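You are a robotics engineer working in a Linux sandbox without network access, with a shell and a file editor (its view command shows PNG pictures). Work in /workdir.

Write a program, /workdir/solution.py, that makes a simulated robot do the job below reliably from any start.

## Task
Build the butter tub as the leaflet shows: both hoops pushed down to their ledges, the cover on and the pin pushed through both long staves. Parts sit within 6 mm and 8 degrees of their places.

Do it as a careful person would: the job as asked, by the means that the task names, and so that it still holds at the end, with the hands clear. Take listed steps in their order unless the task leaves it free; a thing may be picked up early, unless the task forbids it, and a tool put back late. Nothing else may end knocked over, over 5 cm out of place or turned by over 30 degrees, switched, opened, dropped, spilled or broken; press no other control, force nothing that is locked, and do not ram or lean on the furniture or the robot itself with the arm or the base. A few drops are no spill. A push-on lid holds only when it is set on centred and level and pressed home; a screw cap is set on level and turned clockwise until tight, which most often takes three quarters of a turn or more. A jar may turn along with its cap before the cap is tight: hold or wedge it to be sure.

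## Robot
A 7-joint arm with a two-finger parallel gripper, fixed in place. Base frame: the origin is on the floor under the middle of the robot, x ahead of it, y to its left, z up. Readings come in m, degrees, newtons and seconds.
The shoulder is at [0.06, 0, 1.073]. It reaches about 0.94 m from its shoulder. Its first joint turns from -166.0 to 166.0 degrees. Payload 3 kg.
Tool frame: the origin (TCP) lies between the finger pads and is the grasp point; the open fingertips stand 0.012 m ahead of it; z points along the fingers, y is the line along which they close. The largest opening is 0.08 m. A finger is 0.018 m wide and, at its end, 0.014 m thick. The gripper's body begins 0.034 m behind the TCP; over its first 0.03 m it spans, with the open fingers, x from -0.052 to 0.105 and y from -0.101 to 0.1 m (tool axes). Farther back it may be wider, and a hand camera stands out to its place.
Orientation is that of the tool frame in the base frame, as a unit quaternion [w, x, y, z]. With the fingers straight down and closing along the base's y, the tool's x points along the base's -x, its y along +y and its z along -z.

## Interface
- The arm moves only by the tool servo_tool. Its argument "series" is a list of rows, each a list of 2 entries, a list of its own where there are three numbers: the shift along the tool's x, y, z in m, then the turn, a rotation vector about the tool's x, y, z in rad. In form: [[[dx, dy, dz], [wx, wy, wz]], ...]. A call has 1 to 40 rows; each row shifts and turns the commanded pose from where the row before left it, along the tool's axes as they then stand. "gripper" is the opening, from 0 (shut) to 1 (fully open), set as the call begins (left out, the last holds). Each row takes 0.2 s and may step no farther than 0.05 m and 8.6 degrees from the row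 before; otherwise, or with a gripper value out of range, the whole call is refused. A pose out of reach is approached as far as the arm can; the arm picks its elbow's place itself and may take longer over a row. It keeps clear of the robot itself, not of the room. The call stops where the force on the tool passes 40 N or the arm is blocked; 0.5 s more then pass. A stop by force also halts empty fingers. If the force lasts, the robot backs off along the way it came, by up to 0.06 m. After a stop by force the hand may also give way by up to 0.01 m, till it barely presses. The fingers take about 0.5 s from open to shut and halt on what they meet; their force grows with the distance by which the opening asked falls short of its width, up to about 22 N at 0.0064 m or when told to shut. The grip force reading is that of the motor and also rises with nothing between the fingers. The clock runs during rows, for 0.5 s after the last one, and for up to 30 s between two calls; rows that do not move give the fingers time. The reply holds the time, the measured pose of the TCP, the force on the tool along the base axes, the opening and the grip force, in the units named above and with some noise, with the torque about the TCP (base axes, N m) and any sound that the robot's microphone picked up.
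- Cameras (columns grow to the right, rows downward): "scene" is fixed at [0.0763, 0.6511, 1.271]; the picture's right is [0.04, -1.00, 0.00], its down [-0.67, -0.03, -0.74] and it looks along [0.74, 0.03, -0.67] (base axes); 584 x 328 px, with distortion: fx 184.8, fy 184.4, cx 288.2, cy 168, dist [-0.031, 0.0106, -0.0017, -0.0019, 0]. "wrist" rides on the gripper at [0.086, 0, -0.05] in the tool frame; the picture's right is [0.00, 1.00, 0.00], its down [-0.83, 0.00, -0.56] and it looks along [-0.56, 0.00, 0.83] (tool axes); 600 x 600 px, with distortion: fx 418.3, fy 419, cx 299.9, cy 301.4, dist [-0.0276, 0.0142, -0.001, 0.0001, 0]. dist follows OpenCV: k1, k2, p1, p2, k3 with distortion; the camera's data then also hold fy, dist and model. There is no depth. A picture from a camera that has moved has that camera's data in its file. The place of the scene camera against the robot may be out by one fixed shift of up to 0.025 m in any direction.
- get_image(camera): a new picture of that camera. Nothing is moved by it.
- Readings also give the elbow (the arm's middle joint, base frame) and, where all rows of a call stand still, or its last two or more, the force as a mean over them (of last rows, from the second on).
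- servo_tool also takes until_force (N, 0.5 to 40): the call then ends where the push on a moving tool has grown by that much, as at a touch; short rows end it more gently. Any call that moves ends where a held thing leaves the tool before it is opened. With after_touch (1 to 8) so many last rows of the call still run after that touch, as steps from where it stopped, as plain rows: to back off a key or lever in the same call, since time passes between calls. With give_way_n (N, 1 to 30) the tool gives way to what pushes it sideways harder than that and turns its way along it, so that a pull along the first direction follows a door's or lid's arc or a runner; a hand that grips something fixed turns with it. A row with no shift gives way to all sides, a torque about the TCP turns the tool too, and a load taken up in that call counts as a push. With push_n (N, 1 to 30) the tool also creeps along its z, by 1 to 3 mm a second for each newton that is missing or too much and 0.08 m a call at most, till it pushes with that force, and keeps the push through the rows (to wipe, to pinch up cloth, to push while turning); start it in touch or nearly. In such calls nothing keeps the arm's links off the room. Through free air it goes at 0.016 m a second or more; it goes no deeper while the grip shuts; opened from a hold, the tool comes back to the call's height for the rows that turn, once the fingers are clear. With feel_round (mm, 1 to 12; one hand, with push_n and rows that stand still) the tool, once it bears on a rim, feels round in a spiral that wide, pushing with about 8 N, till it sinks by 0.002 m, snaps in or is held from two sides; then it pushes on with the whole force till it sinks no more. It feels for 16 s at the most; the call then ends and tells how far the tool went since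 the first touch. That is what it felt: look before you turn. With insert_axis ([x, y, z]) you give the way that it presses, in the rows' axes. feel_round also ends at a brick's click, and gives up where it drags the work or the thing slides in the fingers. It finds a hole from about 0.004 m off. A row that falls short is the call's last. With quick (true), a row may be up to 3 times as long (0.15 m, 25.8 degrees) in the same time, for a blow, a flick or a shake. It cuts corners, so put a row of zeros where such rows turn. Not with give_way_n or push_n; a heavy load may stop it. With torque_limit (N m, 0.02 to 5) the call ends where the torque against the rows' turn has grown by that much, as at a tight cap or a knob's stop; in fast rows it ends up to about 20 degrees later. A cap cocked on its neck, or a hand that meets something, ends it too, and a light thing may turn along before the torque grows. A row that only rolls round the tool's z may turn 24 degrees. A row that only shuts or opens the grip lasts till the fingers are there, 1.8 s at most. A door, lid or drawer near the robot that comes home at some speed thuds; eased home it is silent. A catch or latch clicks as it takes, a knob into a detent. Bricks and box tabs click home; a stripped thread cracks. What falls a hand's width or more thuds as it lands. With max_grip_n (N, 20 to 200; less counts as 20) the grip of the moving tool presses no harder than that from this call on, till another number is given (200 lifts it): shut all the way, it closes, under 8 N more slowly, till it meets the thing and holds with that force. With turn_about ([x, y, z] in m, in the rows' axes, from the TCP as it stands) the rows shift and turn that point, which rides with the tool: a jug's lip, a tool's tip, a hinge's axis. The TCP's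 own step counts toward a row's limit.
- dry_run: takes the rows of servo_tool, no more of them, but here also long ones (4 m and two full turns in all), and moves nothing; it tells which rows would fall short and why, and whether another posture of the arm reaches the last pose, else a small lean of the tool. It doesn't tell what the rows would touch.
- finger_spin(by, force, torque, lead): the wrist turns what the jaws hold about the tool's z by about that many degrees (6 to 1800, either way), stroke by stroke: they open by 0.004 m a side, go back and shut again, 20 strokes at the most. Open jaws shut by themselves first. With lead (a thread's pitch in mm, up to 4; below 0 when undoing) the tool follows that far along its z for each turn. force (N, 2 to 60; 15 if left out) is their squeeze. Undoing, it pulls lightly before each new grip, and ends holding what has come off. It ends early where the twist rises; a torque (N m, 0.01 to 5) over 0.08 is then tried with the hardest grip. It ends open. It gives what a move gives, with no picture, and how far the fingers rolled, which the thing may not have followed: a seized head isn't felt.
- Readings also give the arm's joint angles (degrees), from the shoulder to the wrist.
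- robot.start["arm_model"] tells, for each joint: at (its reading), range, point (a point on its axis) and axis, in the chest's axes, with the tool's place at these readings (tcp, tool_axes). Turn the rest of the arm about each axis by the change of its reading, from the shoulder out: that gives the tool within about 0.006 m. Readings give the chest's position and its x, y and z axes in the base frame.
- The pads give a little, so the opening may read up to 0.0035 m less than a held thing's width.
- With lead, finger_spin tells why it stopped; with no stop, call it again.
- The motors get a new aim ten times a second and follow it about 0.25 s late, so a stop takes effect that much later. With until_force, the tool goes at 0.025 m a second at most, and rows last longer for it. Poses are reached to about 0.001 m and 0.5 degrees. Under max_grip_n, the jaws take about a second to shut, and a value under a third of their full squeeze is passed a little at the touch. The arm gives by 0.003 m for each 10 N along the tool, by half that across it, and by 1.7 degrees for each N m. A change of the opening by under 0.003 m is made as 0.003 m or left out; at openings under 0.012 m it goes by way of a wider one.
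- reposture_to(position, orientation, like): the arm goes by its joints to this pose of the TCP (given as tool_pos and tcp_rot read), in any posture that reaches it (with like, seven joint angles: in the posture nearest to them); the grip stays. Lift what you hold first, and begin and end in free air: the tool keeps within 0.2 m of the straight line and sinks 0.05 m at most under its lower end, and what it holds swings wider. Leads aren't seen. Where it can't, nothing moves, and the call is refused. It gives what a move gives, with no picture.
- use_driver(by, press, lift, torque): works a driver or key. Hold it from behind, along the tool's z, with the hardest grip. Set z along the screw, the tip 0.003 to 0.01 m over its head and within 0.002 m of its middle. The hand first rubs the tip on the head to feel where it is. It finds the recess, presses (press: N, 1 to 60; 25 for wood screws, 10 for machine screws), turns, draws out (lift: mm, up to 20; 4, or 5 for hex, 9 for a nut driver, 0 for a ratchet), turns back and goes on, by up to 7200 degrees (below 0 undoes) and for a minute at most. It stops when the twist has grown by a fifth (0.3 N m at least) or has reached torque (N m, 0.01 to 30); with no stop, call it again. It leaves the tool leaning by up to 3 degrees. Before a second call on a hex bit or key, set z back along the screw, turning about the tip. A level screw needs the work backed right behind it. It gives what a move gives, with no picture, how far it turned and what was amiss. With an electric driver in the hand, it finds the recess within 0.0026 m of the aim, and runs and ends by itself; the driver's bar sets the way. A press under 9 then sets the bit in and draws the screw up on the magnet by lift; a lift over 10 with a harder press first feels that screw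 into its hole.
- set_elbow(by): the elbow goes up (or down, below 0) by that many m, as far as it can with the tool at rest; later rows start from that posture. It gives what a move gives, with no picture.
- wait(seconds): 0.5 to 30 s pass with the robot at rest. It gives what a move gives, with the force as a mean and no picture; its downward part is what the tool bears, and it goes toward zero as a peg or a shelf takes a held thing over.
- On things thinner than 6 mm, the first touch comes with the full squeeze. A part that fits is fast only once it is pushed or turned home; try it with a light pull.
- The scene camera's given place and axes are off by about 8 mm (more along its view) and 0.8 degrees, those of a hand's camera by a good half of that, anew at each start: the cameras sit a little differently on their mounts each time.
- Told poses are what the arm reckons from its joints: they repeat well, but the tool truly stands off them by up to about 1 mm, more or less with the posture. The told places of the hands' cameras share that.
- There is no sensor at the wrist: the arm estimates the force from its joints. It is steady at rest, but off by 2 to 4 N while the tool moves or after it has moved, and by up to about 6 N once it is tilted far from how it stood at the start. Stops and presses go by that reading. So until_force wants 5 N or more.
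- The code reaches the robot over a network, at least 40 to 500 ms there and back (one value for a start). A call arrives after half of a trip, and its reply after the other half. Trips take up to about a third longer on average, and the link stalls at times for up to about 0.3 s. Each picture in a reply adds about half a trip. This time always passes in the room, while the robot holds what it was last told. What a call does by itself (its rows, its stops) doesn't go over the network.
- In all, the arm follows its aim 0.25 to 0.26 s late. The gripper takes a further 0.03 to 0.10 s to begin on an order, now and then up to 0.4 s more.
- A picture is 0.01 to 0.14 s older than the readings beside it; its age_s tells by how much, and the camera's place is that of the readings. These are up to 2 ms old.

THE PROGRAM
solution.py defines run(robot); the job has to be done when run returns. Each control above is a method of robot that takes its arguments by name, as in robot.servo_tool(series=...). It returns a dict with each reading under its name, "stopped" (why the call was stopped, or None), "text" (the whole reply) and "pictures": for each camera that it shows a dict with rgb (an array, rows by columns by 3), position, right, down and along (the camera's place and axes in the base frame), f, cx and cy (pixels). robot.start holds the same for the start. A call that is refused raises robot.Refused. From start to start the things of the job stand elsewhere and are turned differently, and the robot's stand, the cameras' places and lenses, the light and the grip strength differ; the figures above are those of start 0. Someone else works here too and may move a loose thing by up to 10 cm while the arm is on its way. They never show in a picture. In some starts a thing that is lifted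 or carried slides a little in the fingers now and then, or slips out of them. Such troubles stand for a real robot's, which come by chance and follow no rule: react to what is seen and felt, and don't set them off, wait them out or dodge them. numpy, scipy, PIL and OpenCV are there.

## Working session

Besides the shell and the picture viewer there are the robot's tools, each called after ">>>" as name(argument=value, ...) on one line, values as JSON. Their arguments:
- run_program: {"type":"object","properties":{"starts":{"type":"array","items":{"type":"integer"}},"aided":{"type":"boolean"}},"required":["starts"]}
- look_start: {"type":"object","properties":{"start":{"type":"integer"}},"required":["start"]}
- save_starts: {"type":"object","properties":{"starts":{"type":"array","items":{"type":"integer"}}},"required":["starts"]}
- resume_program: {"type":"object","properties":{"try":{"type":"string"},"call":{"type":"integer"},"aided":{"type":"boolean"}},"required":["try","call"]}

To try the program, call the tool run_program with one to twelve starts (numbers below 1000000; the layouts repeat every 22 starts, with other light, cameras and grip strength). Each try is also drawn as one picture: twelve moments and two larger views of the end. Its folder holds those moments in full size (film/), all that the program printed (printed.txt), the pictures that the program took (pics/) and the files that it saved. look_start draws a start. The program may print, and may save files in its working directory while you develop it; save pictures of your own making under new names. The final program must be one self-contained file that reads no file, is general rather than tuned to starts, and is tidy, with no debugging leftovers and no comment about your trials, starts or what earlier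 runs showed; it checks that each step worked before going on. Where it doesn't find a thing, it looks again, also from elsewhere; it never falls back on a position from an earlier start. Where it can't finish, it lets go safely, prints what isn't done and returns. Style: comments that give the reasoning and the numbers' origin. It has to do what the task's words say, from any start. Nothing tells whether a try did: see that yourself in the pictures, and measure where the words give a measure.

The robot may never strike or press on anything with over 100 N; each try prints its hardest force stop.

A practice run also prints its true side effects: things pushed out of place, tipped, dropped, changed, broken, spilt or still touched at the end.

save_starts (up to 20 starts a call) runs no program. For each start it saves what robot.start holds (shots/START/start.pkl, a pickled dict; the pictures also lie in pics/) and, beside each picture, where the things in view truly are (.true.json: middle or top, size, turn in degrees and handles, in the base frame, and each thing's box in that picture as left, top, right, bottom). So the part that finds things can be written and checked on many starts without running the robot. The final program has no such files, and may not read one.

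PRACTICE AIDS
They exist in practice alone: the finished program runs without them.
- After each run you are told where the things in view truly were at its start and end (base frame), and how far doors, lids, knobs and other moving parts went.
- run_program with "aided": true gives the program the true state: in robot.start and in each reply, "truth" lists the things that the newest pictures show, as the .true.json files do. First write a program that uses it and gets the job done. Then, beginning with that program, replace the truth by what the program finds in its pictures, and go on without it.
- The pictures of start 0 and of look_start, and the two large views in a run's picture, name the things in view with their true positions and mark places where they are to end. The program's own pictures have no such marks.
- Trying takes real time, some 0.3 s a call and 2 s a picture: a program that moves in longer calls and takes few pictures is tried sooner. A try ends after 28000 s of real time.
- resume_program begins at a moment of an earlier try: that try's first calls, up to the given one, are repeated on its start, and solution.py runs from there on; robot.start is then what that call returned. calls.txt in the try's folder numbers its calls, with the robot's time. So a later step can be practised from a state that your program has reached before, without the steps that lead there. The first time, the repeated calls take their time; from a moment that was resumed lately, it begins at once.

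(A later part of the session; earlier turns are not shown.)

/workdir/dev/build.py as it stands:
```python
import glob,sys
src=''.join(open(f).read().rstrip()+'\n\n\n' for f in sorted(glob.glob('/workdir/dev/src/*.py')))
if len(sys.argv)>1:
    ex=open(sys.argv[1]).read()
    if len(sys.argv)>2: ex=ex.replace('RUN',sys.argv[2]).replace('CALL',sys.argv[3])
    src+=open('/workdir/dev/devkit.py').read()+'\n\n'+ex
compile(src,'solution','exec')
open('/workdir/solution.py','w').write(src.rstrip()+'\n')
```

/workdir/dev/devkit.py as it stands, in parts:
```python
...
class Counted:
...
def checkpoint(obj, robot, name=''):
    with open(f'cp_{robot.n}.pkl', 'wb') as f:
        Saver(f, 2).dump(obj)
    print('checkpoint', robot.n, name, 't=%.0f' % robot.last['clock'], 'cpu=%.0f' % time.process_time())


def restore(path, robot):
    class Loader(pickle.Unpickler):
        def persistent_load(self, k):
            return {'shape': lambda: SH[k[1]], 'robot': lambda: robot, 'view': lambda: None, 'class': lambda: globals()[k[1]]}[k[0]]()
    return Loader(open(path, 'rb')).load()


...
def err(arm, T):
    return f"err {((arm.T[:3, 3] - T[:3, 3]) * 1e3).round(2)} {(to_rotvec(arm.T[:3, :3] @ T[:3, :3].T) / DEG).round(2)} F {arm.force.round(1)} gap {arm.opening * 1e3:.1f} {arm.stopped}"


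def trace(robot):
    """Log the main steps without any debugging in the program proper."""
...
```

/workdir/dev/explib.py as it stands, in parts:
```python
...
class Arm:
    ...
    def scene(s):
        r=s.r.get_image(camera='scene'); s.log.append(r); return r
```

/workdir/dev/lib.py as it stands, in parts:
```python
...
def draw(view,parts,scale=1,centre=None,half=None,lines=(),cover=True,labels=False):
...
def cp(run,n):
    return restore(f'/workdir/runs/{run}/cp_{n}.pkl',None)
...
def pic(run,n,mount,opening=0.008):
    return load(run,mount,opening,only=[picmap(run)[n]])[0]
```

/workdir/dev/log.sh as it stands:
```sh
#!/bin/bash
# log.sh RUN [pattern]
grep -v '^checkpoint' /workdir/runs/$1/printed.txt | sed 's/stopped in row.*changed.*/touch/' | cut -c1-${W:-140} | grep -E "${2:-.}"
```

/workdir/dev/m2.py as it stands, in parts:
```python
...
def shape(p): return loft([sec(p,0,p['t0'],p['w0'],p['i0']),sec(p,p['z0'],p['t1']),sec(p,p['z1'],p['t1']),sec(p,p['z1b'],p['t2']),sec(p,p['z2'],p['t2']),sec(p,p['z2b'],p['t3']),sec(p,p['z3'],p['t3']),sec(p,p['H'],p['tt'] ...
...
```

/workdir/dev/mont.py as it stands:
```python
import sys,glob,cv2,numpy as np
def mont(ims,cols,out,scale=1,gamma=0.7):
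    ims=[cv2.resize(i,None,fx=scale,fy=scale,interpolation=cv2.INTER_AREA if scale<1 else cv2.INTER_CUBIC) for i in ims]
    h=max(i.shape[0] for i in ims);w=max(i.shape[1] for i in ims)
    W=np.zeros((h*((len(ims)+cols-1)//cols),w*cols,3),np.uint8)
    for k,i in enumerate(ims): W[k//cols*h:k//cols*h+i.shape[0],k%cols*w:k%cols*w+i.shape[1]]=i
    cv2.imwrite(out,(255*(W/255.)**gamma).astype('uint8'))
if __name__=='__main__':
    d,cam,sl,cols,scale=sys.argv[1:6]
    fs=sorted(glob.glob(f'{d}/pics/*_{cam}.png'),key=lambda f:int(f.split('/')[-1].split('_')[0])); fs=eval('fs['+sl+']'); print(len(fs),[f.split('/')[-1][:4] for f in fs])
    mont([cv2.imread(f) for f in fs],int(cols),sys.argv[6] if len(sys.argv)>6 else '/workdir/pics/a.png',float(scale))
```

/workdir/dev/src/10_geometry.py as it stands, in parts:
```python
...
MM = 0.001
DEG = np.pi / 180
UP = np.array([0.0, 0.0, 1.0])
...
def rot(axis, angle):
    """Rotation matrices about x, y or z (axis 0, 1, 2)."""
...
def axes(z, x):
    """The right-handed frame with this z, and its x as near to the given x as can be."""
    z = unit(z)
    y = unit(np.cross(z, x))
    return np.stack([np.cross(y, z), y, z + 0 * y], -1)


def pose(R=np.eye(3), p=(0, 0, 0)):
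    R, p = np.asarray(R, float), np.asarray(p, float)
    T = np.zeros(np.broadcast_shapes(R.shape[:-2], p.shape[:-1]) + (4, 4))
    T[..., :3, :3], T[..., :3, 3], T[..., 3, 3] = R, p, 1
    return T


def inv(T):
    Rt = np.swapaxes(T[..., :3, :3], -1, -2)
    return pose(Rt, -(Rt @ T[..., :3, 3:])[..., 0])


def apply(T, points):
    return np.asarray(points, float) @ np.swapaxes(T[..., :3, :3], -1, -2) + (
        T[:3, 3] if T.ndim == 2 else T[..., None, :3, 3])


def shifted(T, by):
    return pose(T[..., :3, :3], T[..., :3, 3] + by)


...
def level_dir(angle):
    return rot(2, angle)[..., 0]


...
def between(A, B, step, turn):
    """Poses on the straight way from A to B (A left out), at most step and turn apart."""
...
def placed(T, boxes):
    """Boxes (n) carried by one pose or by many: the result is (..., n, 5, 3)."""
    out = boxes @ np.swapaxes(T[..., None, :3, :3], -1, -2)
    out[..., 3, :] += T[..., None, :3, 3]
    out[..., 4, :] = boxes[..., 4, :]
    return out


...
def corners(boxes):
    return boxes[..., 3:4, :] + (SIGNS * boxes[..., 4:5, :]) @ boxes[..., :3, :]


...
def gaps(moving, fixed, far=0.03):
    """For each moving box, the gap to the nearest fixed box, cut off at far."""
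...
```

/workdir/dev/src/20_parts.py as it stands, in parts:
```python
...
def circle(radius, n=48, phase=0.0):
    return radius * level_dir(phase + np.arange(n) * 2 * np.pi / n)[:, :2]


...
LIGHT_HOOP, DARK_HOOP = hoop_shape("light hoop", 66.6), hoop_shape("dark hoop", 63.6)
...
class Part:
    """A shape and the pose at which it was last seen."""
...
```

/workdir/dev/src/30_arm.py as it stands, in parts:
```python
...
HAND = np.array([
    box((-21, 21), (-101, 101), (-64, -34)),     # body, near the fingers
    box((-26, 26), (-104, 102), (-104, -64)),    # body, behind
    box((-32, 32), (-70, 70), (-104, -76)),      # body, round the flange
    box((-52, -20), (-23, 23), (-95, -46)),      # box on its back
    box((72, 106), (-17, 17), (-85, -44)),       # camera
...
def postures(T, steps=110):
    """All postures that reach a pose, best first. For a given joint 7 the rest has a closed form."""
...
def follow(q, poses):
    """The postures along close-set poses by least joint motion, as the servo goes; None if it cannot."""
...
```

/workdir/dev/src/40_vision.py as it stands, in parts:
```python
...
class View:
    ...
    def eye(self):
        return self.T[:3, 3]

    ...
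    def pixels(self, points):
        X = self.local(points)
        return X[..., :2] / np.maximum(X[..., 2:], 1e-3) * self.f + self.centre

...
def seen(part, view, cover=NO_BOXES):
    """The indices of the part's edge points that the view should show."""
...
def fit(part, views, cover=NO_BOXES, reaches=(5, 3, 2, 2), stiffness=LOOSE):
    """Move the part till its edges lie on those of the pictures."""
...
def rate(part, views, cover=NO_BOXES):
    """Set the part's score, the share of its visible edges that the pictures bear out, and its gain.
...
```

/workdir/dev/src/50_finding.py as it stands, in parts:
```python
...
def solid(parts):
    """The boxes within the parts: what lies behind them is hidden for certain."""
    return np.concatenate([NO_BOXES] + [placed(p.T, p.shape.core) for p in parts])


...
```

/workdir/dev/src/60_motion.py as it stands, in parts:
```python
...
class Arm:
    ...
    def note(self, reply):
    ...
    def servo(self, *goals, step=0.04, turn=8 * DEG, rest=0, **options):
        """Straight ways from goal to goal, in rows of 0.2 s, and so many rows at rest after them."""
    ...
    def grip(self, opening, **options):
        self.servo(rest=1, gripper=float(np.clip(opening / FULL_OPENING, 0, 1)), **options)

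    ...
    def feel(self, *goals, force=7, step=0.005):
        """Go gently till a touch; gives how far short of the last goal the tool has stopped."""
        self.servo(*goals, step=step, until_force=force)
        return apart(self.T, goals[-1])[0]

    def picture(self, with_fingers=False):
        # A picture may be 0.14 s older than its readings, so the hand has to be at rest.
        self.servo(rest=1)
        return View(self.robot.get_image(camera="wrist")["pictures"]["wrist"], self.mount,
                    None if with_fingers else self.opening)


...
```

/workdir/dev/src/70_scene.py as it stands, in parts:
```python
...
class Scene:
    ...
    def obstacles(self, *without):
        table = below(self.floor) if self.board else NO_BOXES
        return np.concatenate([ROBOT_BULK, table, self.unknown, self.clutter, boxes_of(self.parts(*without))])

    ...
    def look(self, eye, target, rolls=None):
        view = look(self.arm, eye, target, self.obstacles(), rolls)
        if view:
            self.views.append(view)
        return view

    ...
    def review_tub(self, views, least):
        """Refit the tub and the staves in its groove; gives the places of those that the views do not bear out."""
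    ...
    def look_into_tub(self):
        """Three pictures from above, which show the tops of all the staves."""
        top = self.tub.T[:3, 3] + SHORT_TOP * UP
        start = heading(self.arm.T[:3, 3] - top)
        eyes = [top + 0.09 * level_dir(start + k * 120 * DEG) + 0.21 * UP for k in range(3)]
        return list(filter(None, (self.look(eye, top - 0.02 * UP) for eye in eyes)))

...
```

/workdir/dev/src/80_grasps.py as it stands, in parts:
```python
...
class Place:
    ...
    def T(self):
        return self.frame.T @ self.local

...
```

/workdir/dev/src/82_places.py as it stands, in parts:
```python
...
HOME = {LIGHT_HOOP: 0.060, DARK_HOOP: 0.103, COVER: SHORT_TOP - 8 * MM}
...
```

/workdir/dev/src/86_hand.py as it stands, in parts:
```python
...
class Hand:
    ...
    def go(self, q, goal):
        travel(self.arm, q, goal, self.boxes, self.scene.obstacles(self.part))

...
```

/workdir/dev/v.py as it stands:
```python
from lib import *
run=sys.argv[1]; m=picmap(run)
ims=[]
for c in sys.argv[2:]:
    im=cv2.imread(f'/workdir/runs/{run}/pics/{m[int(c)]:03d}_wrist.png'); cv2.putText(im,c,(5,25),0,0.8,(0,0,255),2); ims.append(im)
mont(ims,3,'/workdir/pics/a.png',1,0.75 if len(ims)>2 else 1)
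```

```bash
cd /workdir/dev; W=200 ./log.sh 022_start0 | head -58; python v.py 022_start0 724 730 733 739 742 745
```

```text
[558 t908 c1] MOVE short stave (-253,-94,23) up [-0.95  0.1   0.28] -> None (-375,5,63) c2.0
   update short stave True s0.68 2 [ 0.2  0.4 -1. ] [ 0.4 -0.2 -1.1]
  take w38 at [ -1.   0. 111.] way [ 0.87  0.   -0.5 ] down -0.97 
   glance [ 0.2  0.  -0. ]
   held s0.63   [577 t936 c2] in hand gap 37.6 True [-0.8 -0.5 -0.7] [-0.6 -0.1  0.2]
   held s0.66   [580 t941 c2] in hand gap 37.6 True [-0.7  0.   0.6] [ 0.1  0.2 -0.2]
   feel short 3.6 F [ 2.  -0.4 -0.5] touch
[583 t950 c2] MOVE short stave (-375,5,62) up [0. 0. 1.] -> 7 (-17,-61,68) c0.4
   update short stave True s0.66 2 [1.  0.  0.5] [-0.  -0.2  1.2]
  take w8 at [  4.   0. 111.] way [ 0.  0. -1.] down -1.00 
   glance [ 0.5 -0.4 -0.6]
   held s0.73   [600 t974 c3] in hand gap 7.6 True [-0.3 -0.3  0.6] [ 0.1 -0.1 -0.4]
   held s0.75   [605 t986 c3] in hand gap 7.6 True [ 0.3  0.4 -0.3] [-0.  -0.2  0.1]
   tub True s0.38 [-0.8  0.3 -0. ] [-0. -0. -0.]
   feel short 3.9 F [ 0.7 -0.2  0. ] touch
   tub True s0.47 [0.5 0.2 0. ] [-0.  -0.  -0.3]
  TUB doubt [6] 0:0.68(-0.5,0.2) 1:0.72(-0.9,0.6) 2:0.68(-1.2,-0.5) 3:0.63(-1.1,-0.0) 4:0.79(-1.4,0.9) 5:0.70(-1.0,1.3) 6:0.50(-0.9,2.7) 7:0.67(-0.8,2.2) 9:0.60(-1.2,-0.6)
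   tub True s0.50 [-0.2 -0.2  0. ] [-0.  0. -0.]
  TUB doubt [] 0:0.57(-0.6,0.0) 1:0.79(-0.9,-0.1) 2:0.66(-1.1,-0.4) 3:0.53(-1.0,0.2) 4:0.77(-1.3,0.8) 5:0.49(-1.0,1.3) 6:0.46(-0.8,1.2) 7:0.66(-1.0,2.4) 9:0.67(-1.3,-0.5)
   update light hoop True s0.63 4 [0.3 0.1 0.2] [-0.7 -0.1  0. ]
   update pin True s0.47 5 [-0.1  0.7 -0.7] [ 0.2 -0.1  0.9]
[640 t1033 c6] MOVE short stave (-442,-148,1) up [-0.92 -0.39 -0.07] -> None (-375,-135,63) c2.7
   update short stave True s0.63 2 [0.2 0.5 0.2] [0.3 0.3 0.9]
  take w39 at [-4. -2. 67.] way [ 0.98  0.21 -0.  ] down -0.98 shallow
   glance [ 0.  -0.2  0.4]
   held s0.81   [658 t1065 c6] in hand gap 37.8 True [-0.5 -0.1  1.7] [-0.1  0.3  0. ]
   held s0.82   [662 t1073 c6] in hand gap 37.8 True [ 0.1 -0.  -0.9] [-0.2 -0.  -0.2]
   feel short 4.5 F [ 0.9 -1.8  0.7] touch
[665 t1082 c7] MOVE short stave (-375,-134,63) up [-0. -0.  1.] -> 8 (20,-60,68) c0.5
   update short stave True s0.68 2 [ 0.4  0.  -0.3] [ 0.  -0.2  0.4]
  take w8 at [  4.   0. 111.] way [ 0.  0. -1.] down -1.00 
   glance [ 0.3 -0.2 -0. ]
   held s0.77   [682 t1105 c7] in hand gap 7.6 True [0.9 0.5 0. ] [ 0.1 -0.   0.7]
   held s0.72   [686 t1111 c7] in hand gap 7.6 True [-0.8  0.1 -0.1] [-0.3  0.  -0.1]
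   tub True s0.56 [ 0.8 -0.   0. ] [-0.   0.   0.1]
   feel short 4.4 F [-0.3 -0.1  0.1] touch
   tub True s0.47 [-0.2 -0.6 -0. ] [-0.   0.   0.3]
  TUB doubt [] 0:0.55(-0.7,0.0) 1:0.75(-0.9,-0.3) 2:0.72(-1.0,-0.4) 3:0.58(-1.0,-0.1) 4:0.74(-1.3,1.1) 5:0.65(-1.1,0.9) 6:0.43(-0.7,0.4) 7:0.57(-0.6,0.3) 8:0.56(-1.4,-0.1) 9:0.63(-1.2,-0.4)
[698 t1132 c8] MOVE light hoop (175,25,9) up [ 0.   -0.01  1.  ] -> light hoop (0,-0,133) c0.3
   update light hoop True s0.59 2 [-0.   0.4 -0.3] [0.5 0.2 0. ]
  take w5 at [69.  0. 21.] way [ 0.  0. -1.] down -1.00 
   glance [-0.  -0.  -0.1]
   held s0.78   [719 t1165 c8] in hand gap 4.4 True [ 0.8 -0.5  0.5] [ 0.1 -0.   0. ]
   held s0.68   [724 t1171 c9] in hand gap 4.4 True [ 0.1 -0.3  0.3] [-0.1  0.1 -0. ]
   tub True s0.61 [0. 0. 0.] [ 0.  0. -0.]
   tub True s0.29 [-1.1 -0.1 -0. ] [-0.  -0.   0.2]
  TUB doubt [] 0:0.55(-1.8,0.2) 1:0.66(-1.0,-0.1) 2:0.70(-0.8,-1.0) 3:0.58(-2.0,-1.0) 4:0.68(-4.4,-0.4) 5:0.49(-5.5,1.2) 6:0.47(-1.8,1.4) 7:0.70(-0.7,1.0) 8:0.55(-1.2,0.2) 9:0.62(-1.2,0.5)
   update light hoop False s0.59 5 [0. 0. 0.] [0. 0. 0.]
   update pin True s0.43 3 [0.6 1.3 0.4] [ 0.7 -0.2  1.8]
[748 t1206 c15] SEARCH 7 missing {'light hoop': 1} strays 0
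   tub True s0.45 [-0.2 -0.1 -0. ] [-0.  -0.  -0.2]
  TUB doubt [] 0:0.59(-2.1,0.1) 1:0.62(-0.9,-1.1) 2:0.76(-0.8,-0.6) 3:0.70(-1.9,-1.5) 4:0.49(-4.3,-0.4) 5:0.55(-5.4,1.3) 6:0.23(-0.5,1.2) 7:0.72(-0.9,1.0) 8:0.43(-0.4,2.8) 9:0.77(-1.1,0.4)
   update dark hoop True s0.77 4 [0.  0.  0.1] [-0.   0.1 -0. ]
   update cover True s0.67 6 [-0.1 -0.1 -0.2] [-0.1 -0.1 -0.2]
   update pin True s0.51 6 [-0.2 -1.3  0.2] [-0.6  0.2 -0.7]
[809 t1283 c21] SEARCH 20 missing {'light hoop': 1} strays 1
TROUBLE the light hoop cannot be taken
   tub True s0.44 [-0.1  0.2 -0. ] [-0. -0. -0.]
```

View /workdir/pics/a.png

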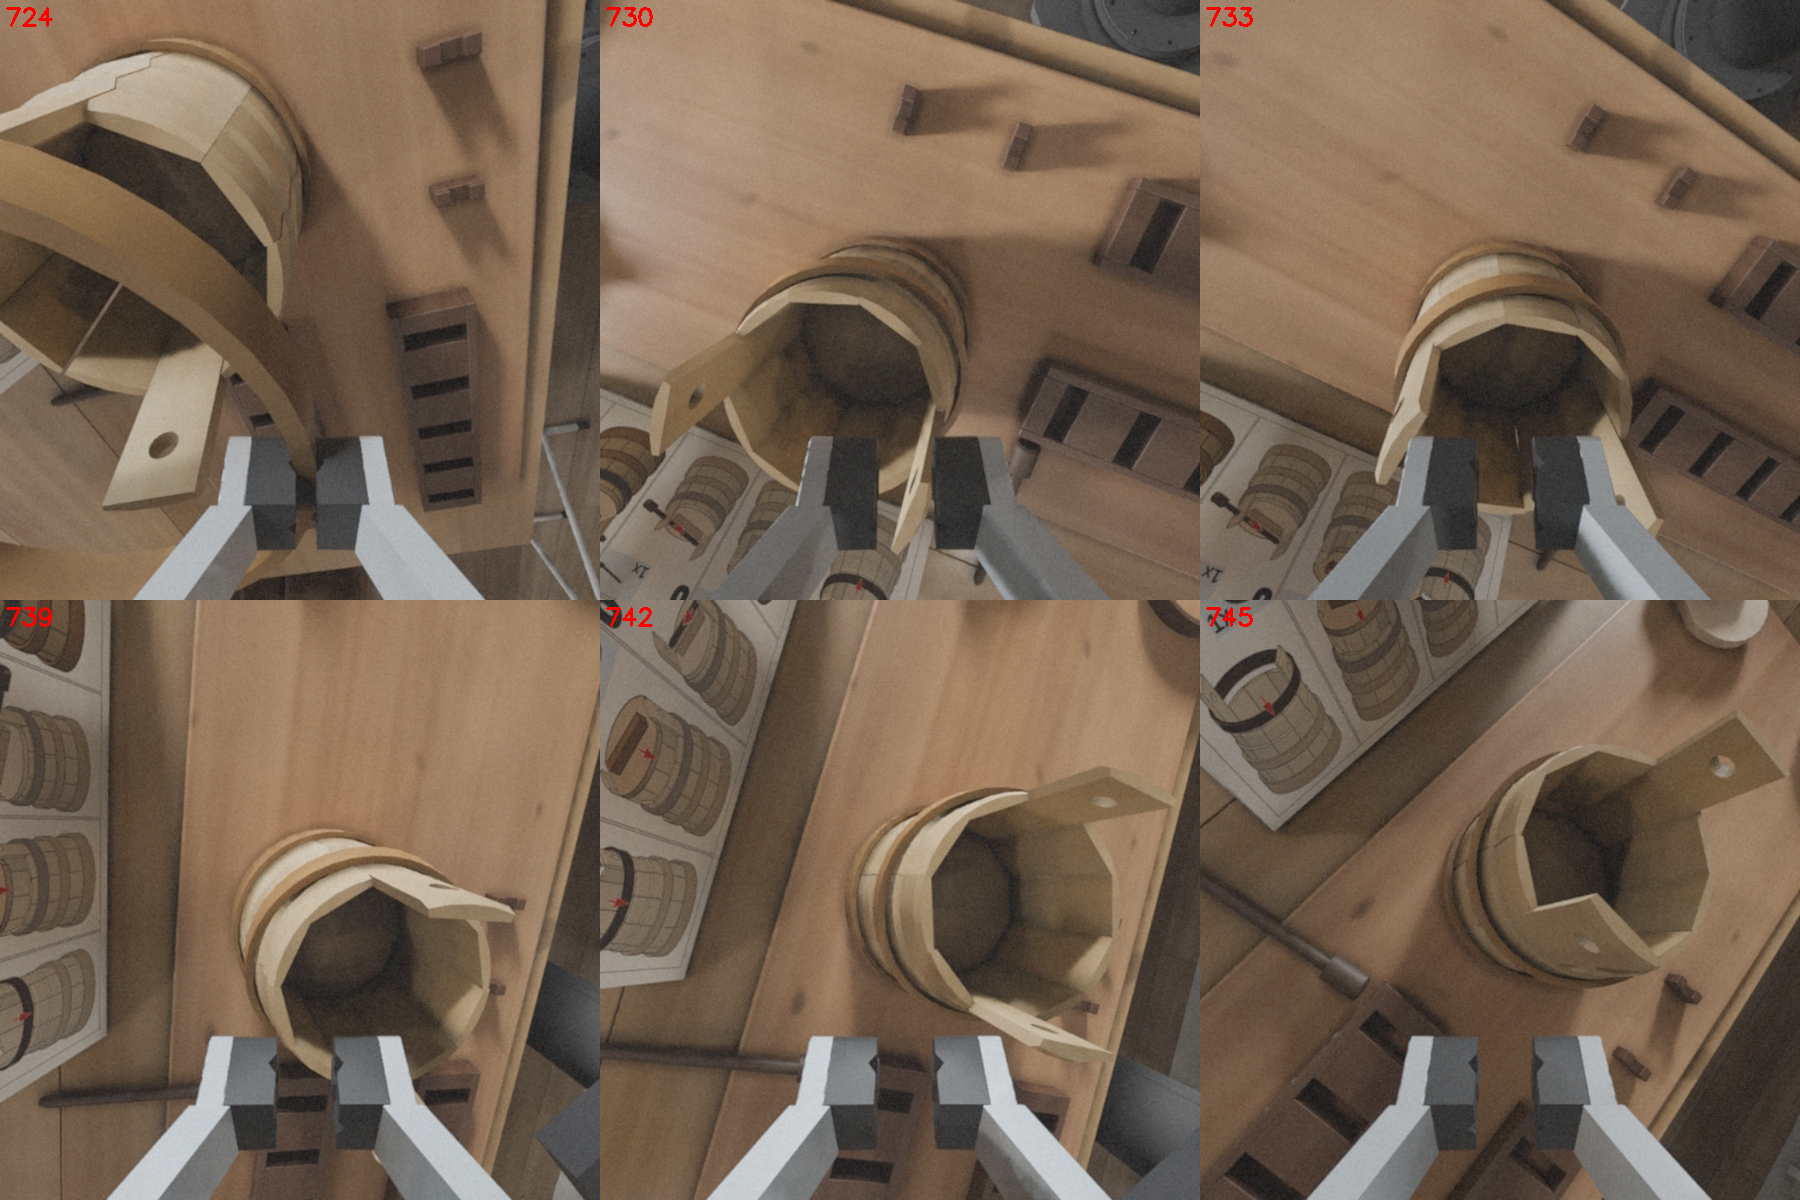

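```bash
cd /workdir/dev; cat > t3.py <<'E'
from lib import *
run='022_start0'; job=cp(run,748); sc=job.scene; m=job.arm.mount
V=[pic(run,x,m,0.013) for x in (730,733,736,739,742,745,748)]
cover=solid(sc.built.values())
for sub in (V,V[:3],V[3:6]):
  out=[]
  for z in np.arange(52,176,5):
    p=rate(fit(Part(LIGHT_HOOP,sc.tub.T@pose(p=z*MM*UP)),sub,cover,(5,3,2,2)),sub,cover)
    L=inv(sc.tub.T)@p.T
    out.append((p.gain,z,p.score,L[:3,3]*1e3,L[:2,2]/DEG))
  for o in sorted(out,key=lambda o:-o[0])[:6]: print('g%.0f z%d s%.2f'%o[:3],o[3].round(1),o[4].round(1))
  print()
print('leaflet',apply(inv(sc.board.T),corners(sc.leaflet.boxes)[0]).round(3))
E
python t3.py
```

```text
g-127 z77 s0.32 [-0.1  0.8 79.3] [ 1.3 -3.4]
g-289 z87 s0.30 [-0.6 -0.1 84. ] [0.6 0.3]
g-401 z67 s0.29 [-0.8  0.3 66.9] [ 1.2 -0.6]
g-448 z82 s0.29 [-0.5  0.1 82.6] [ 1.9 -0.3]
g-498 z62 s0.28 [-1.   0.3 64.3] [2.5 0.5]
g-530 z72 s0.27 [ 0.1  0.2 70.1] [-2.4 -1.2]

g-113 z72 s0.30 [ 0.6 -0.9 69.3] [-3.6  0.6]
g-130 z52 s0.29 [ 0.6 -0.1 46. ] [-0.4  1.3]
g-222 z77 s0.28 [-0.5  0.7 80.2] [ 3.4 -1.4]
g-246 z62 s0.26 [-0.9  0.7 61.4] [2.8 0.8]
g-282 z87 s0.27 [-0.8  0.6 85.1] [ 0.1 -1.4]
g-301 z67 s0.25 [-0.7  0.2 67. ] [ 1.  -0.6]

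g251 z77 s0.39 [ 0.3  0.7 79.9] [ 0.5 -2.9]
g236 z82 s0.39 [ 0.4  0.7 80.1] [ 0.3 -2.8]
g-7 z72 s0.33 [ 0.2 -1.2 74.4] [-3.6  3.6]
g-72 z87 s0.31 [-0.4  0.1 82.3] [ 1.7 -1.1]
g-142 z62 s0.29 [-1.5 -0.3 64.1] [3.3 1.2]
g-179 z52 s0.28 [ 0.2  0.6 48. ] [ 1.6 -4.4]

leaflet [[-0.132  0.145 -0.025]
 [-0.134  0.31   0.261]
 [-0.134  0.28  -0.102]
 [-0.137  0.445  0.183]
 [ 0.333  0.153 -0.025]
 [ 0.331  0.318  0.261]
 [ 0.331  0.288 -0.102]
 [ 0.328  0.453  0.183]]
```

```bash
cd /workdir/dev; cat > t3.py <<'E'
from lib import *
run='022_start0'; job=cp(run,748); sc=job.scene; m=job.arm.mount
V=[pic(run,x,m,0.013) for x in (730,733,736,739,742,745,748)]
cover=solid(sc.built.values())
p=rate(fit(Part(LIGHT_HOOP,sc.tub.T@pose(p=79*MM*UP)),V[3:6],cover,(5,3,2,2)),V[3:6],cover)
ims=[]
for v in (V[1],V[3],V[4],V[5]):
    im=draw(v,[],3,sc.tub.middle+0.07*UP,150)
    i=seen(p,v,cover); u=(v.pixels(apply(p.T,p.shape.points[i]))-(v.pixels(sc.tub.middle+0.07*UP)-150))*3
    for a in u: cv2.circle(im,(int(a[0]),int(a[1])),2,(0,255,255),-1)
    ims.append(im)
mont(ims,2,'/workdir/pics/a.png',1,0.85)
E
python t3.py
```

```text
(no output)
```

View /workdir/pics/a.png

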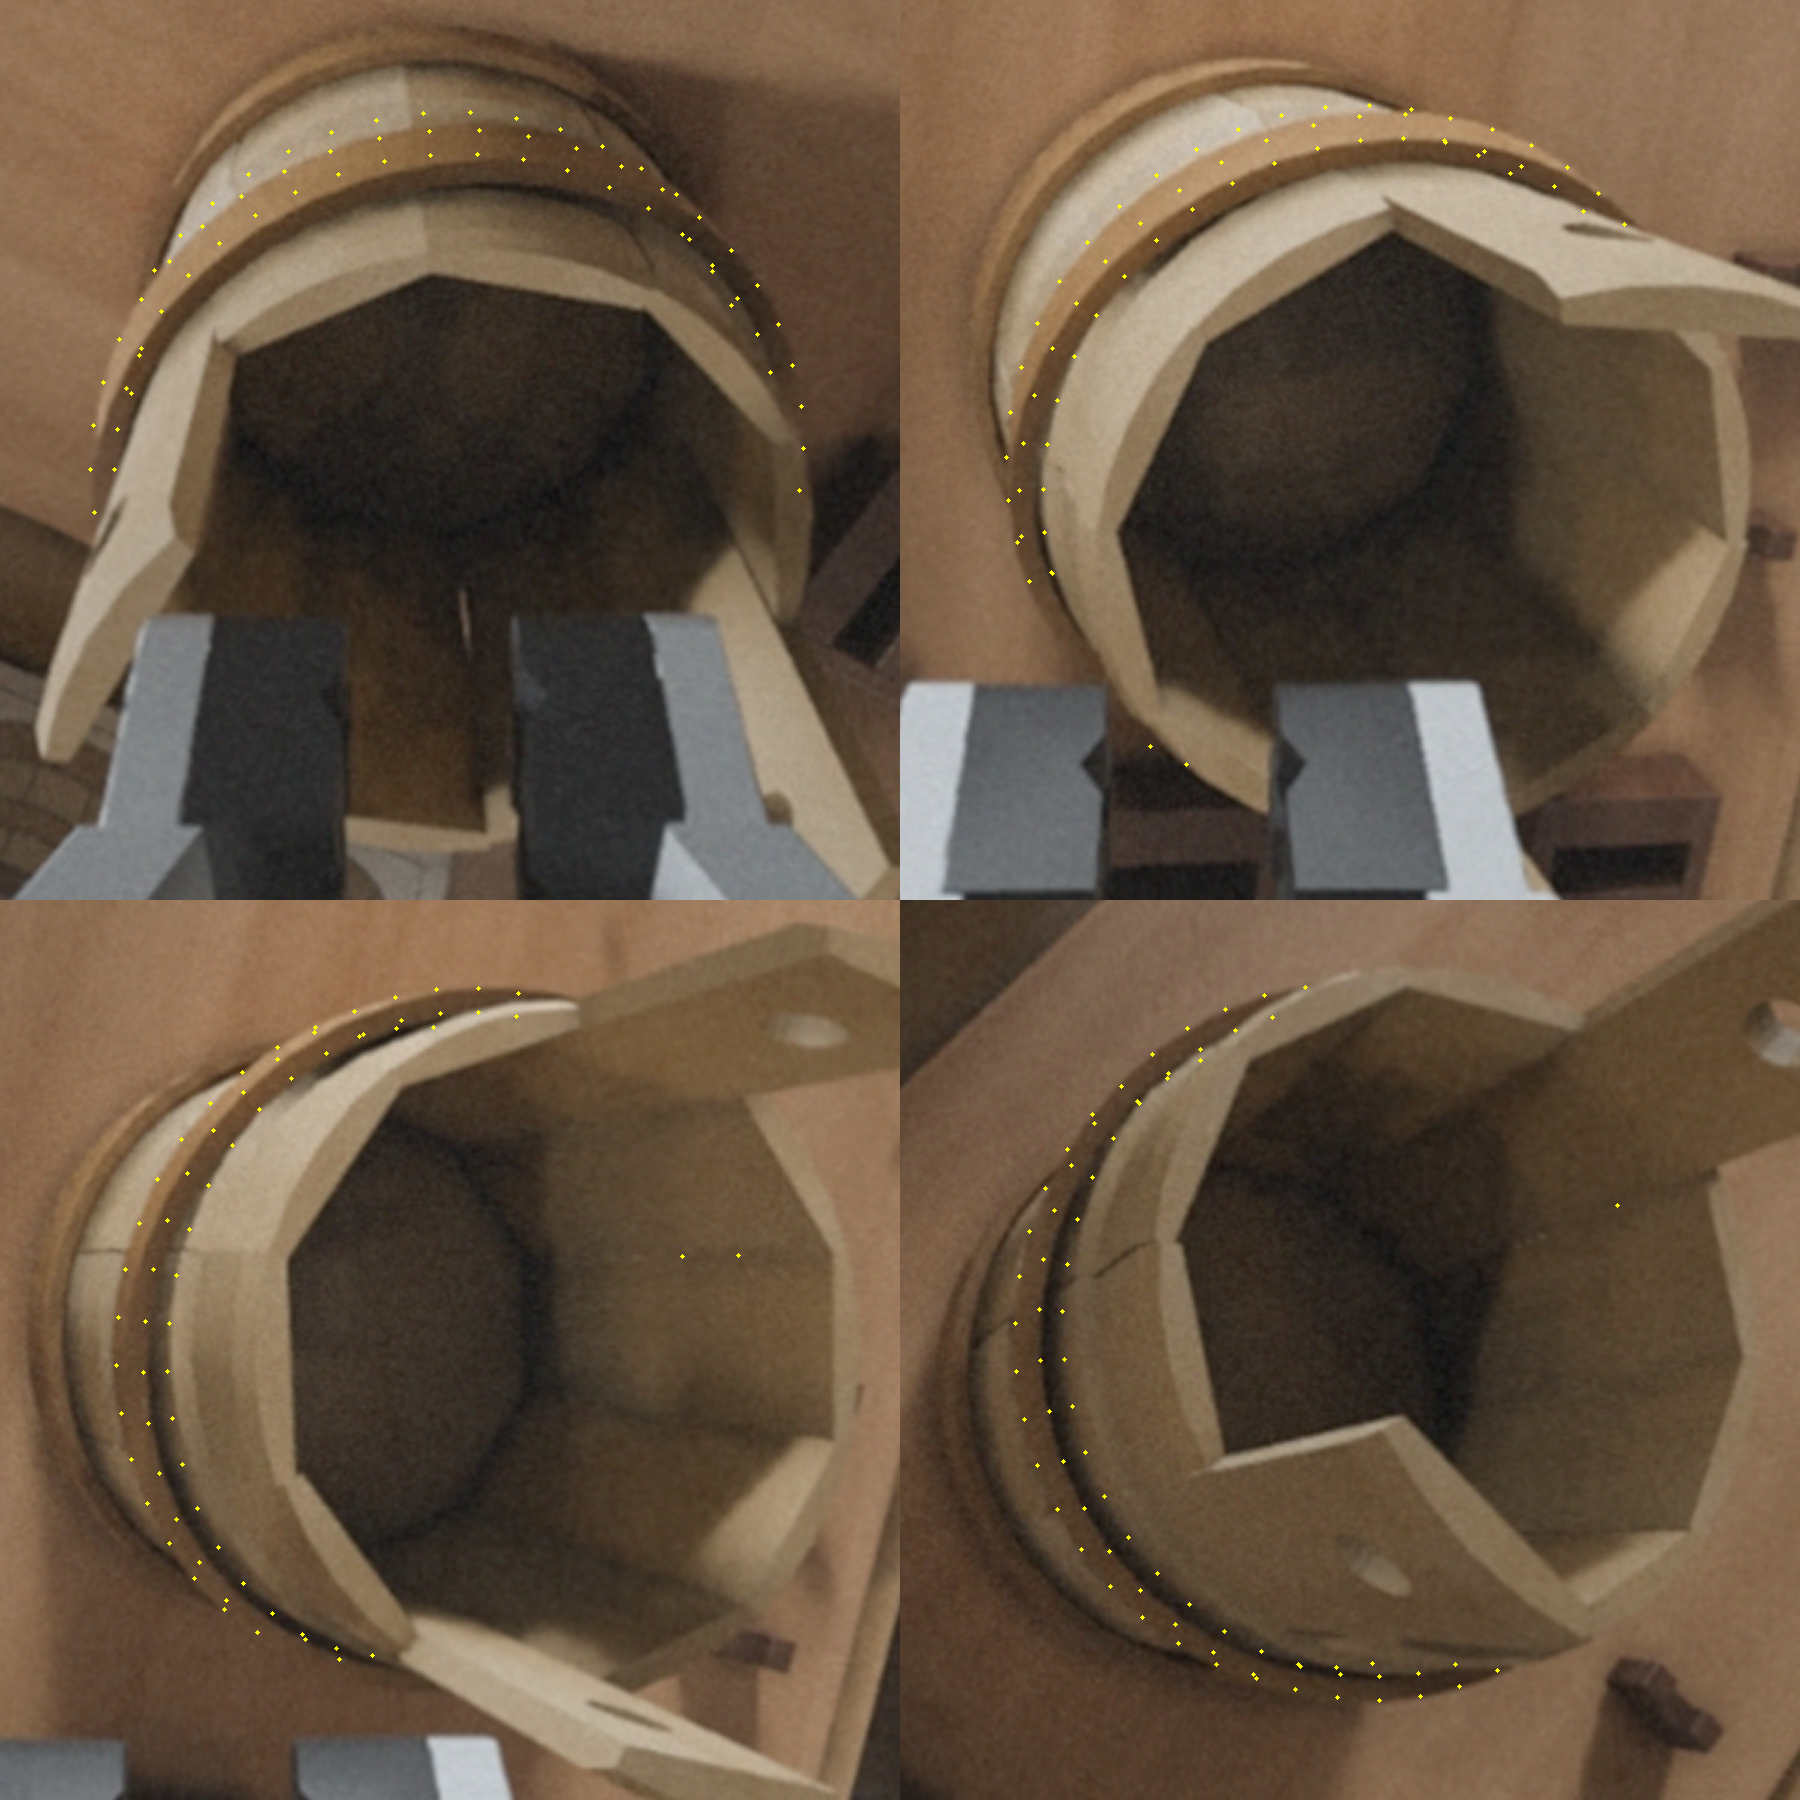

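```bash
cd /workdir/dev; cat > ex/e7.py <<'E'
def pushing_pose(scene, shape, way, top):
    lean = 15 * DEG
    R = axes((-np.sin(lean), 0, -np.cos(lean)), (1, 0, 0))
    edge = np.array([shape.radius - 1.35 * MM, 0, top + 3.6 * MM * np.tan(lean)])
    return scene.tub.T @ pose(rot(2, way)) @ pose(R, edge - R @ (-9 * MM, 0, 12 * MM))

def run(robot):
    robot = Counted(robot, CALL); trace(robot)
    job = restore('/workdir/runs/RUN/cp_CALL.pkl', robot); scene = job.scene; arm = job.arm
    scene.views = []; job.arm.aim = np.eye(4); job.arm.note(robot.start)
    shape = LIGHT_HOOP
    arm.grip(0)
    for a in (270, 90, 306, 126, 234, 54):
        home = pushing_pose(scene, shape, a * DEG, HOME[shape] + 0.017)
        above = pushing_pose(scene, shape, a * DEG, 0.15)
        way = between(above, home, 0.015, 1)
        room = gaps(placed(way, HAND), scene.obstacles()).min()
        qs = [q for q in postures(above)[::7][:4] if follow(q, way) is not None]
        print(a, 'room', room, len(qs))
        if room < 0.001 or not qs: continue
        job.hand.go(qs[0], above)
        f0 = arm.force
        for force in (6, 8):
            arm.feel(shifted(home, -7 * MM * UP), force=force, step=0.004)
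            print('  force', force, err(arm, home), arm.force - f0)
        arm.servo(rest=3); print('  rest', err(arm, home), robot.last['text'][-200:] if 'sound' in robot.last['text'] or 'click' in robot.last['text'] else '')
        arm.picture()
        arm.servo(above)
        print([(x['name'], x['centre'], x['tilt']) for x in robot.last.get('truth', []) if 'light' in x['name'] or 'bottom' in x['name']])
    scene.review_tub(scene.look_into_tub(), 0.3)
    for a in (250, 10, 130):
        scene.look(scene.tub.middle + 0.24 * (scene.tub.T[:3, :3] @ level_dir(a * DEG)) + 0.24 * UP, scene.tub.middle + 0.06 * UP)
    checkpoint(job, robot)
E
python build.py ex/e7.py 022_start0 748
```

```text
(no output)
```

>>> resume_program(try="022_start0", call=748, aided=true)

```text
start 0: the program ran to its end; ended at 1344 s after 73 calls; force stops 0; side effects: none; picture: runs/023_start0/film.png
truly, at the start (base frame, m): long stave middle [0.381, 0.594, 0.734], turned 12.0 degrees; short stave middle [0.177, 0.463, 0.731], turned -53.0 degrees; short stave middle [0.421, 0.486, 0.754], turned -147.0 degrees; short stave middle [0.349, 0.367, 0.753], turned -148.0 degrees; short stave middle [0.483, 0.135, 0.746], turned 120.0 degrees; long stave middle [0.245, 0.66, 0.727], turned -30.0 degrees; short stave middle [0.477, 0.227, 0.736], turned 48.0 degrees; short stave middle [0.402, 0.523, 0.792], turned -112.0 degrees; short stave middle [0.457, 0.205, 0.753], turned 139.0 degrees; short stave middle [0.5, 0.316, 0.792], turned -115.0 degrees; light hoop middle [0.735, 0.149, 0.738], turned -45.0 degrees; dark hoop middle [0.756, -0.138, 0.738], turned -125.0 degrees; tub cover middle [0.897, 0.043, 0.746], turned -67.0 degrees; locking pin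 middle [0.575, 0.455, 0.733], turned -128.0 degrees; stave board middle [0.559, 0.219, 0.736], turned -45.0 degrees; tub bottom middle [0.594, 0.255, 0.744], turned -45.0 degrees
truly, at the end (base frame, m): long stave middle [0.549, 0.296, 0.825], turned 136.0 degrees; short stave middle [0.566, 0.198, 0.797], turned -117.0 degrees; short stave middle [0.603, 0.193, 0.797], turned -81.0 degrees; short stave middle [0.539, 0.225, 0.797], turned -152.0 degrees; short stave middle [0.582, 0.314, 0.797], turned 99.0 degrees; long stave middle [0.637, 0.21, 0.825], turned -45.0 degrees; short stave middle [0.654, 0.243, 0.797], turned -8.0 degrees; short stave middle [0.648, 0.282, 0.797], turned 27.0 degrees; short stave middle [0.621, 0.309, 0.797], turned 64.0 degrees; short stave middle [0.532, 0.262, 0.797], turned 172.0 degrees; light hoop middle [0.594, 0.254, 0.797], turned -44.0 degrees; dark hoop middle [0.756, -0.138, 0.738], turned -125.0 degrees; tub cover middle [0.897, 0.043, 0.746], turned -67.0 degrees; locking pin middle [0.575, 0.455, 0.733], turned -128.0 degrees; tub bottom middle [0.593, 0.253, 0.744], turned -45.0 degrees; stave board middle [0.559, 0.219, 0.736], turned -45.0 degrees
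t 4.6 F [-1.3  0.   1.4] stopped in row 2: the force on the tool changed by
  force 8 err [ 1.    0.73 -2.58] [-0.08  0.06 -0.1 ] F [-1.3  0.   1.4] gap 0.0 stopped in row 2: the force on the tool changed by as much as was asked; the commanded pose now lies on the row's line, as far along as the tool got [-1.2  1.6  0.5]
  rest err [ 0.2   0.03 -2.78] [-0.08 -0.09  0.01] F [-0.4  0.7  2.2] gap 0.0 None 
[('light hoop', [0.593, 0.254, 0.798], 1), ('tub bottom', [0.593, 0.253, 0.744], 0)]
234 room 0.0018728573691903113 4
   feel short 6.4 F [-1.2  0.2  1.9] stopped in row 20: the force on the tool changed b
  force 6 err [ 1.25  0.14 -0.68] [-0.14 -0.   -0.16] F [-1.2  0.2  1.9] gap 0.0 stopped in row 20: the force on the tool changed by as much as was asked; the commanded pose now lies on the row's line, as far along as the tool got [1.7 2.4 1.9]
   feel short 5.2 F [-0.7 -1.   2.8] stopped in row 2: the force on the tool changed by
  force 8 err [ 0.05 -0.16 -1.78] [-0.14 -0.   -0.16] F [-0.7 -1.   2.8] gap 0.0 stopped in row 2: the force on the tool changed by as much as was asked; the commanded pose now lies on the row's line, as far along as the tool got [2.2 1.2 2.8]
  rest err [ 0.05 -0.06 -1.78] [-0.14 -0.   -0.16] F [-0.6 -1.   2.6] gap 0.0 None 
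[('light hoop', [0.592, 0.254, 0.797], 1), ('tub bottom', [0.593, 0.253, 0.744], 0)]
54 room 0.001671359013066461 3
   feel short 6.0 F [-0.8 -1.3  0.7] stopped in row 20: the force on the tool changed b
  force 6 err [-0.92 -0.05 -1.08] [-0.18 -0.02 -0.01] F [-0.8 -1.3  0.7] gap 0.0 stopped in row 20: the force on the tool changed by as much as was asked; the commanded pose now lies on the row's line, as far along as the tool got [-1.5  0.   1.5]
   feel short 4.6 F [ 0.6 -1.7  2. ] stopped in row 2: the force on the tool changed by
  force 8 err [ 0.58  0.25 -2.48] [-0.17 -0.14 -0.  ] F [ 0.6 -1.7  2. ] gap 0.0 stopped in row 2: the force on the tool changed by as much as was asked; the commanded pose now lies on the row's line, as far along as the tool got [-0.1 -0.4  2.8]
  rest err [ 0.18  0.25 -2.38] [-0.17 -0.14 -0.  ] F [ 1.7 -1.7  2.7] gap 0.0 None 
[('light hoop', [0.594, 0.254, 0.797], 1), ('tub bottom', [0.593, 0.253, 0.744], 0)]
   tub True s0.27 [ 1.3 -1.8  0. ] [ 0.   0.  -0.1]
  TUB doubt [] 0:0.53(-1.6,0.1) 1:0.56(-1.2,-0.1) 2:0.73(-1.1,0.4) 3:0.42(-0.7,-0.7) 4:0.64(-0.8,0.8) 5:0.69(-1.3,0.2) 6:0.31(-1.2,0.6) 7:0.61(-2.1,-0.4) 8:0.58(-2.3,0.4) 9:0.63(-2.0,-0.1)
checkpoint 821  t=1343 cpu=3
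```

```bash
cd /workdir/dev; grep -v feel ../runs/023_start0/printed.txt | sed 's/stopped in row.*got/T/' | cut -c1-150 | head -24; python v.py 023_start0 $(grep get_image ../runs/023_start0/calls.txt | awk '{print $1}' | tail -12 | sed -n '1p;2p;3p;10p;11p;12p')
```

```text
270 room 0.0014282589010830987 4
  force 6 err [ 0.37  0.14 -1.38] [-0.03  0.06 -0.11] F [-2.5 -0.7  0.4] gap 0.0 T [ 0.3 -1.1  1.6]
  force 8 err [-0.63 -0.66 -2.28] [ 0.01 -0.04 -0.11] F [-2.  -0.6  0.5] gap 0.0 T [ 0.8 -1.   1.7]
  rest err [-0.73 -0.26 -2.28] [ 0.01 -0.04 -0.11] F [-2.1 -1.5  1.4] gap 0.0 None 
[('light hoop', [0.593, 0.253, 0.798], 1), ('tub bottom', [0.594, 0.255, 0.744], 0)]
90 room 0.0019607211833777144 2
  force 6 err [ 0.06  0.35 -0.98] [ 0.02 -0.3   0.07] F [-0.2 -1.5  1.6] gap 0.0 T [-0.9  0.2  0.6]
  force 8 err [ 1.06  0.95 -2.58] [0.16 0.01 0.13] F [ 1.7 -0.7  8.5] gap 0.0 None [1.  1.  7.5]
  rest err [ 1.06  1.05 -2.68] [0.16 0.01 0.13] F [ 1.8 -0.5  8.2] gap 0.0 None 
[('light hoop', [0.594, 0.254, 0.797], 1), ('tub bottom', [0.594, 0.254, 0.744], 0)]
306 room 0.0021355885244418254 4
  force 6 err [ 0.14  0.95 -0.68] [-0.09 -0.08  0.14] F [-1.7 -2.4  0.1] gap 0.0 T [-1.1 -2.9  1.2]
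  force 8 err [ 0.14 -0.55 -2.38] [-0.09 -0.06 -0.02] F [-2.1 -3.9  1.3] gap 0.0 T [-1.5 -4.4  2.4]
  rest err [ 0.14  0.45 -2.08] [-0.09 -0.08  0.14] F [-2.  -3.5  0.9] gap 0.0 None 
[('light hoop', [0.594, 0.252, 0.798], 2), ('tub bottom', [0.594, 0.254, 0.744], 0)]
126 room 0.0036534749531079115 2
  force 6 err [-0.   -0.57 -1.28] [-0.08  0.06 -0.1 ] F [-1.6 -0.7 -0.2] gap 0.0 T [-1.5  0.9 -1.1]
  force 8 err [ 1.    0.73 -2.58] [-0.08  0.06 -0.1 ] F [-1.3  0.   1.4] gap 0.0 T [-1.2  1.6  0.5]
  rest err [ 0.2   0.03 -2.78] [-0.08 -0.09  0.01] F [-0.4  0.7  2.2] gap 0.0 None 
[('light hoop', [0.593, 0.254, 0.798], 1), ('tub bottom', [0.593, 0.253, 0.744], 0)]
234 room 0.0018728573691903113 4
  force 6 err [ 1.25  0.14 -0.68] [-0.14 -0.   -0.16] F [-1.2  0.2  1.9] gap 0.0 T [1.7 2.4 1.9]
  force 8 err [ 0.05 -0.16 -1.78] [-0.14 -0.   -0.16] F [-0.7 -1.   2.8] gap 0.0 T [2.2 1.2 2.8]
  rest err [ 0.05 -0.06 -1.78] [-0.14 -0.   -0.16] F [-0.6 -1.   2.6] gap 0.0 None 
```

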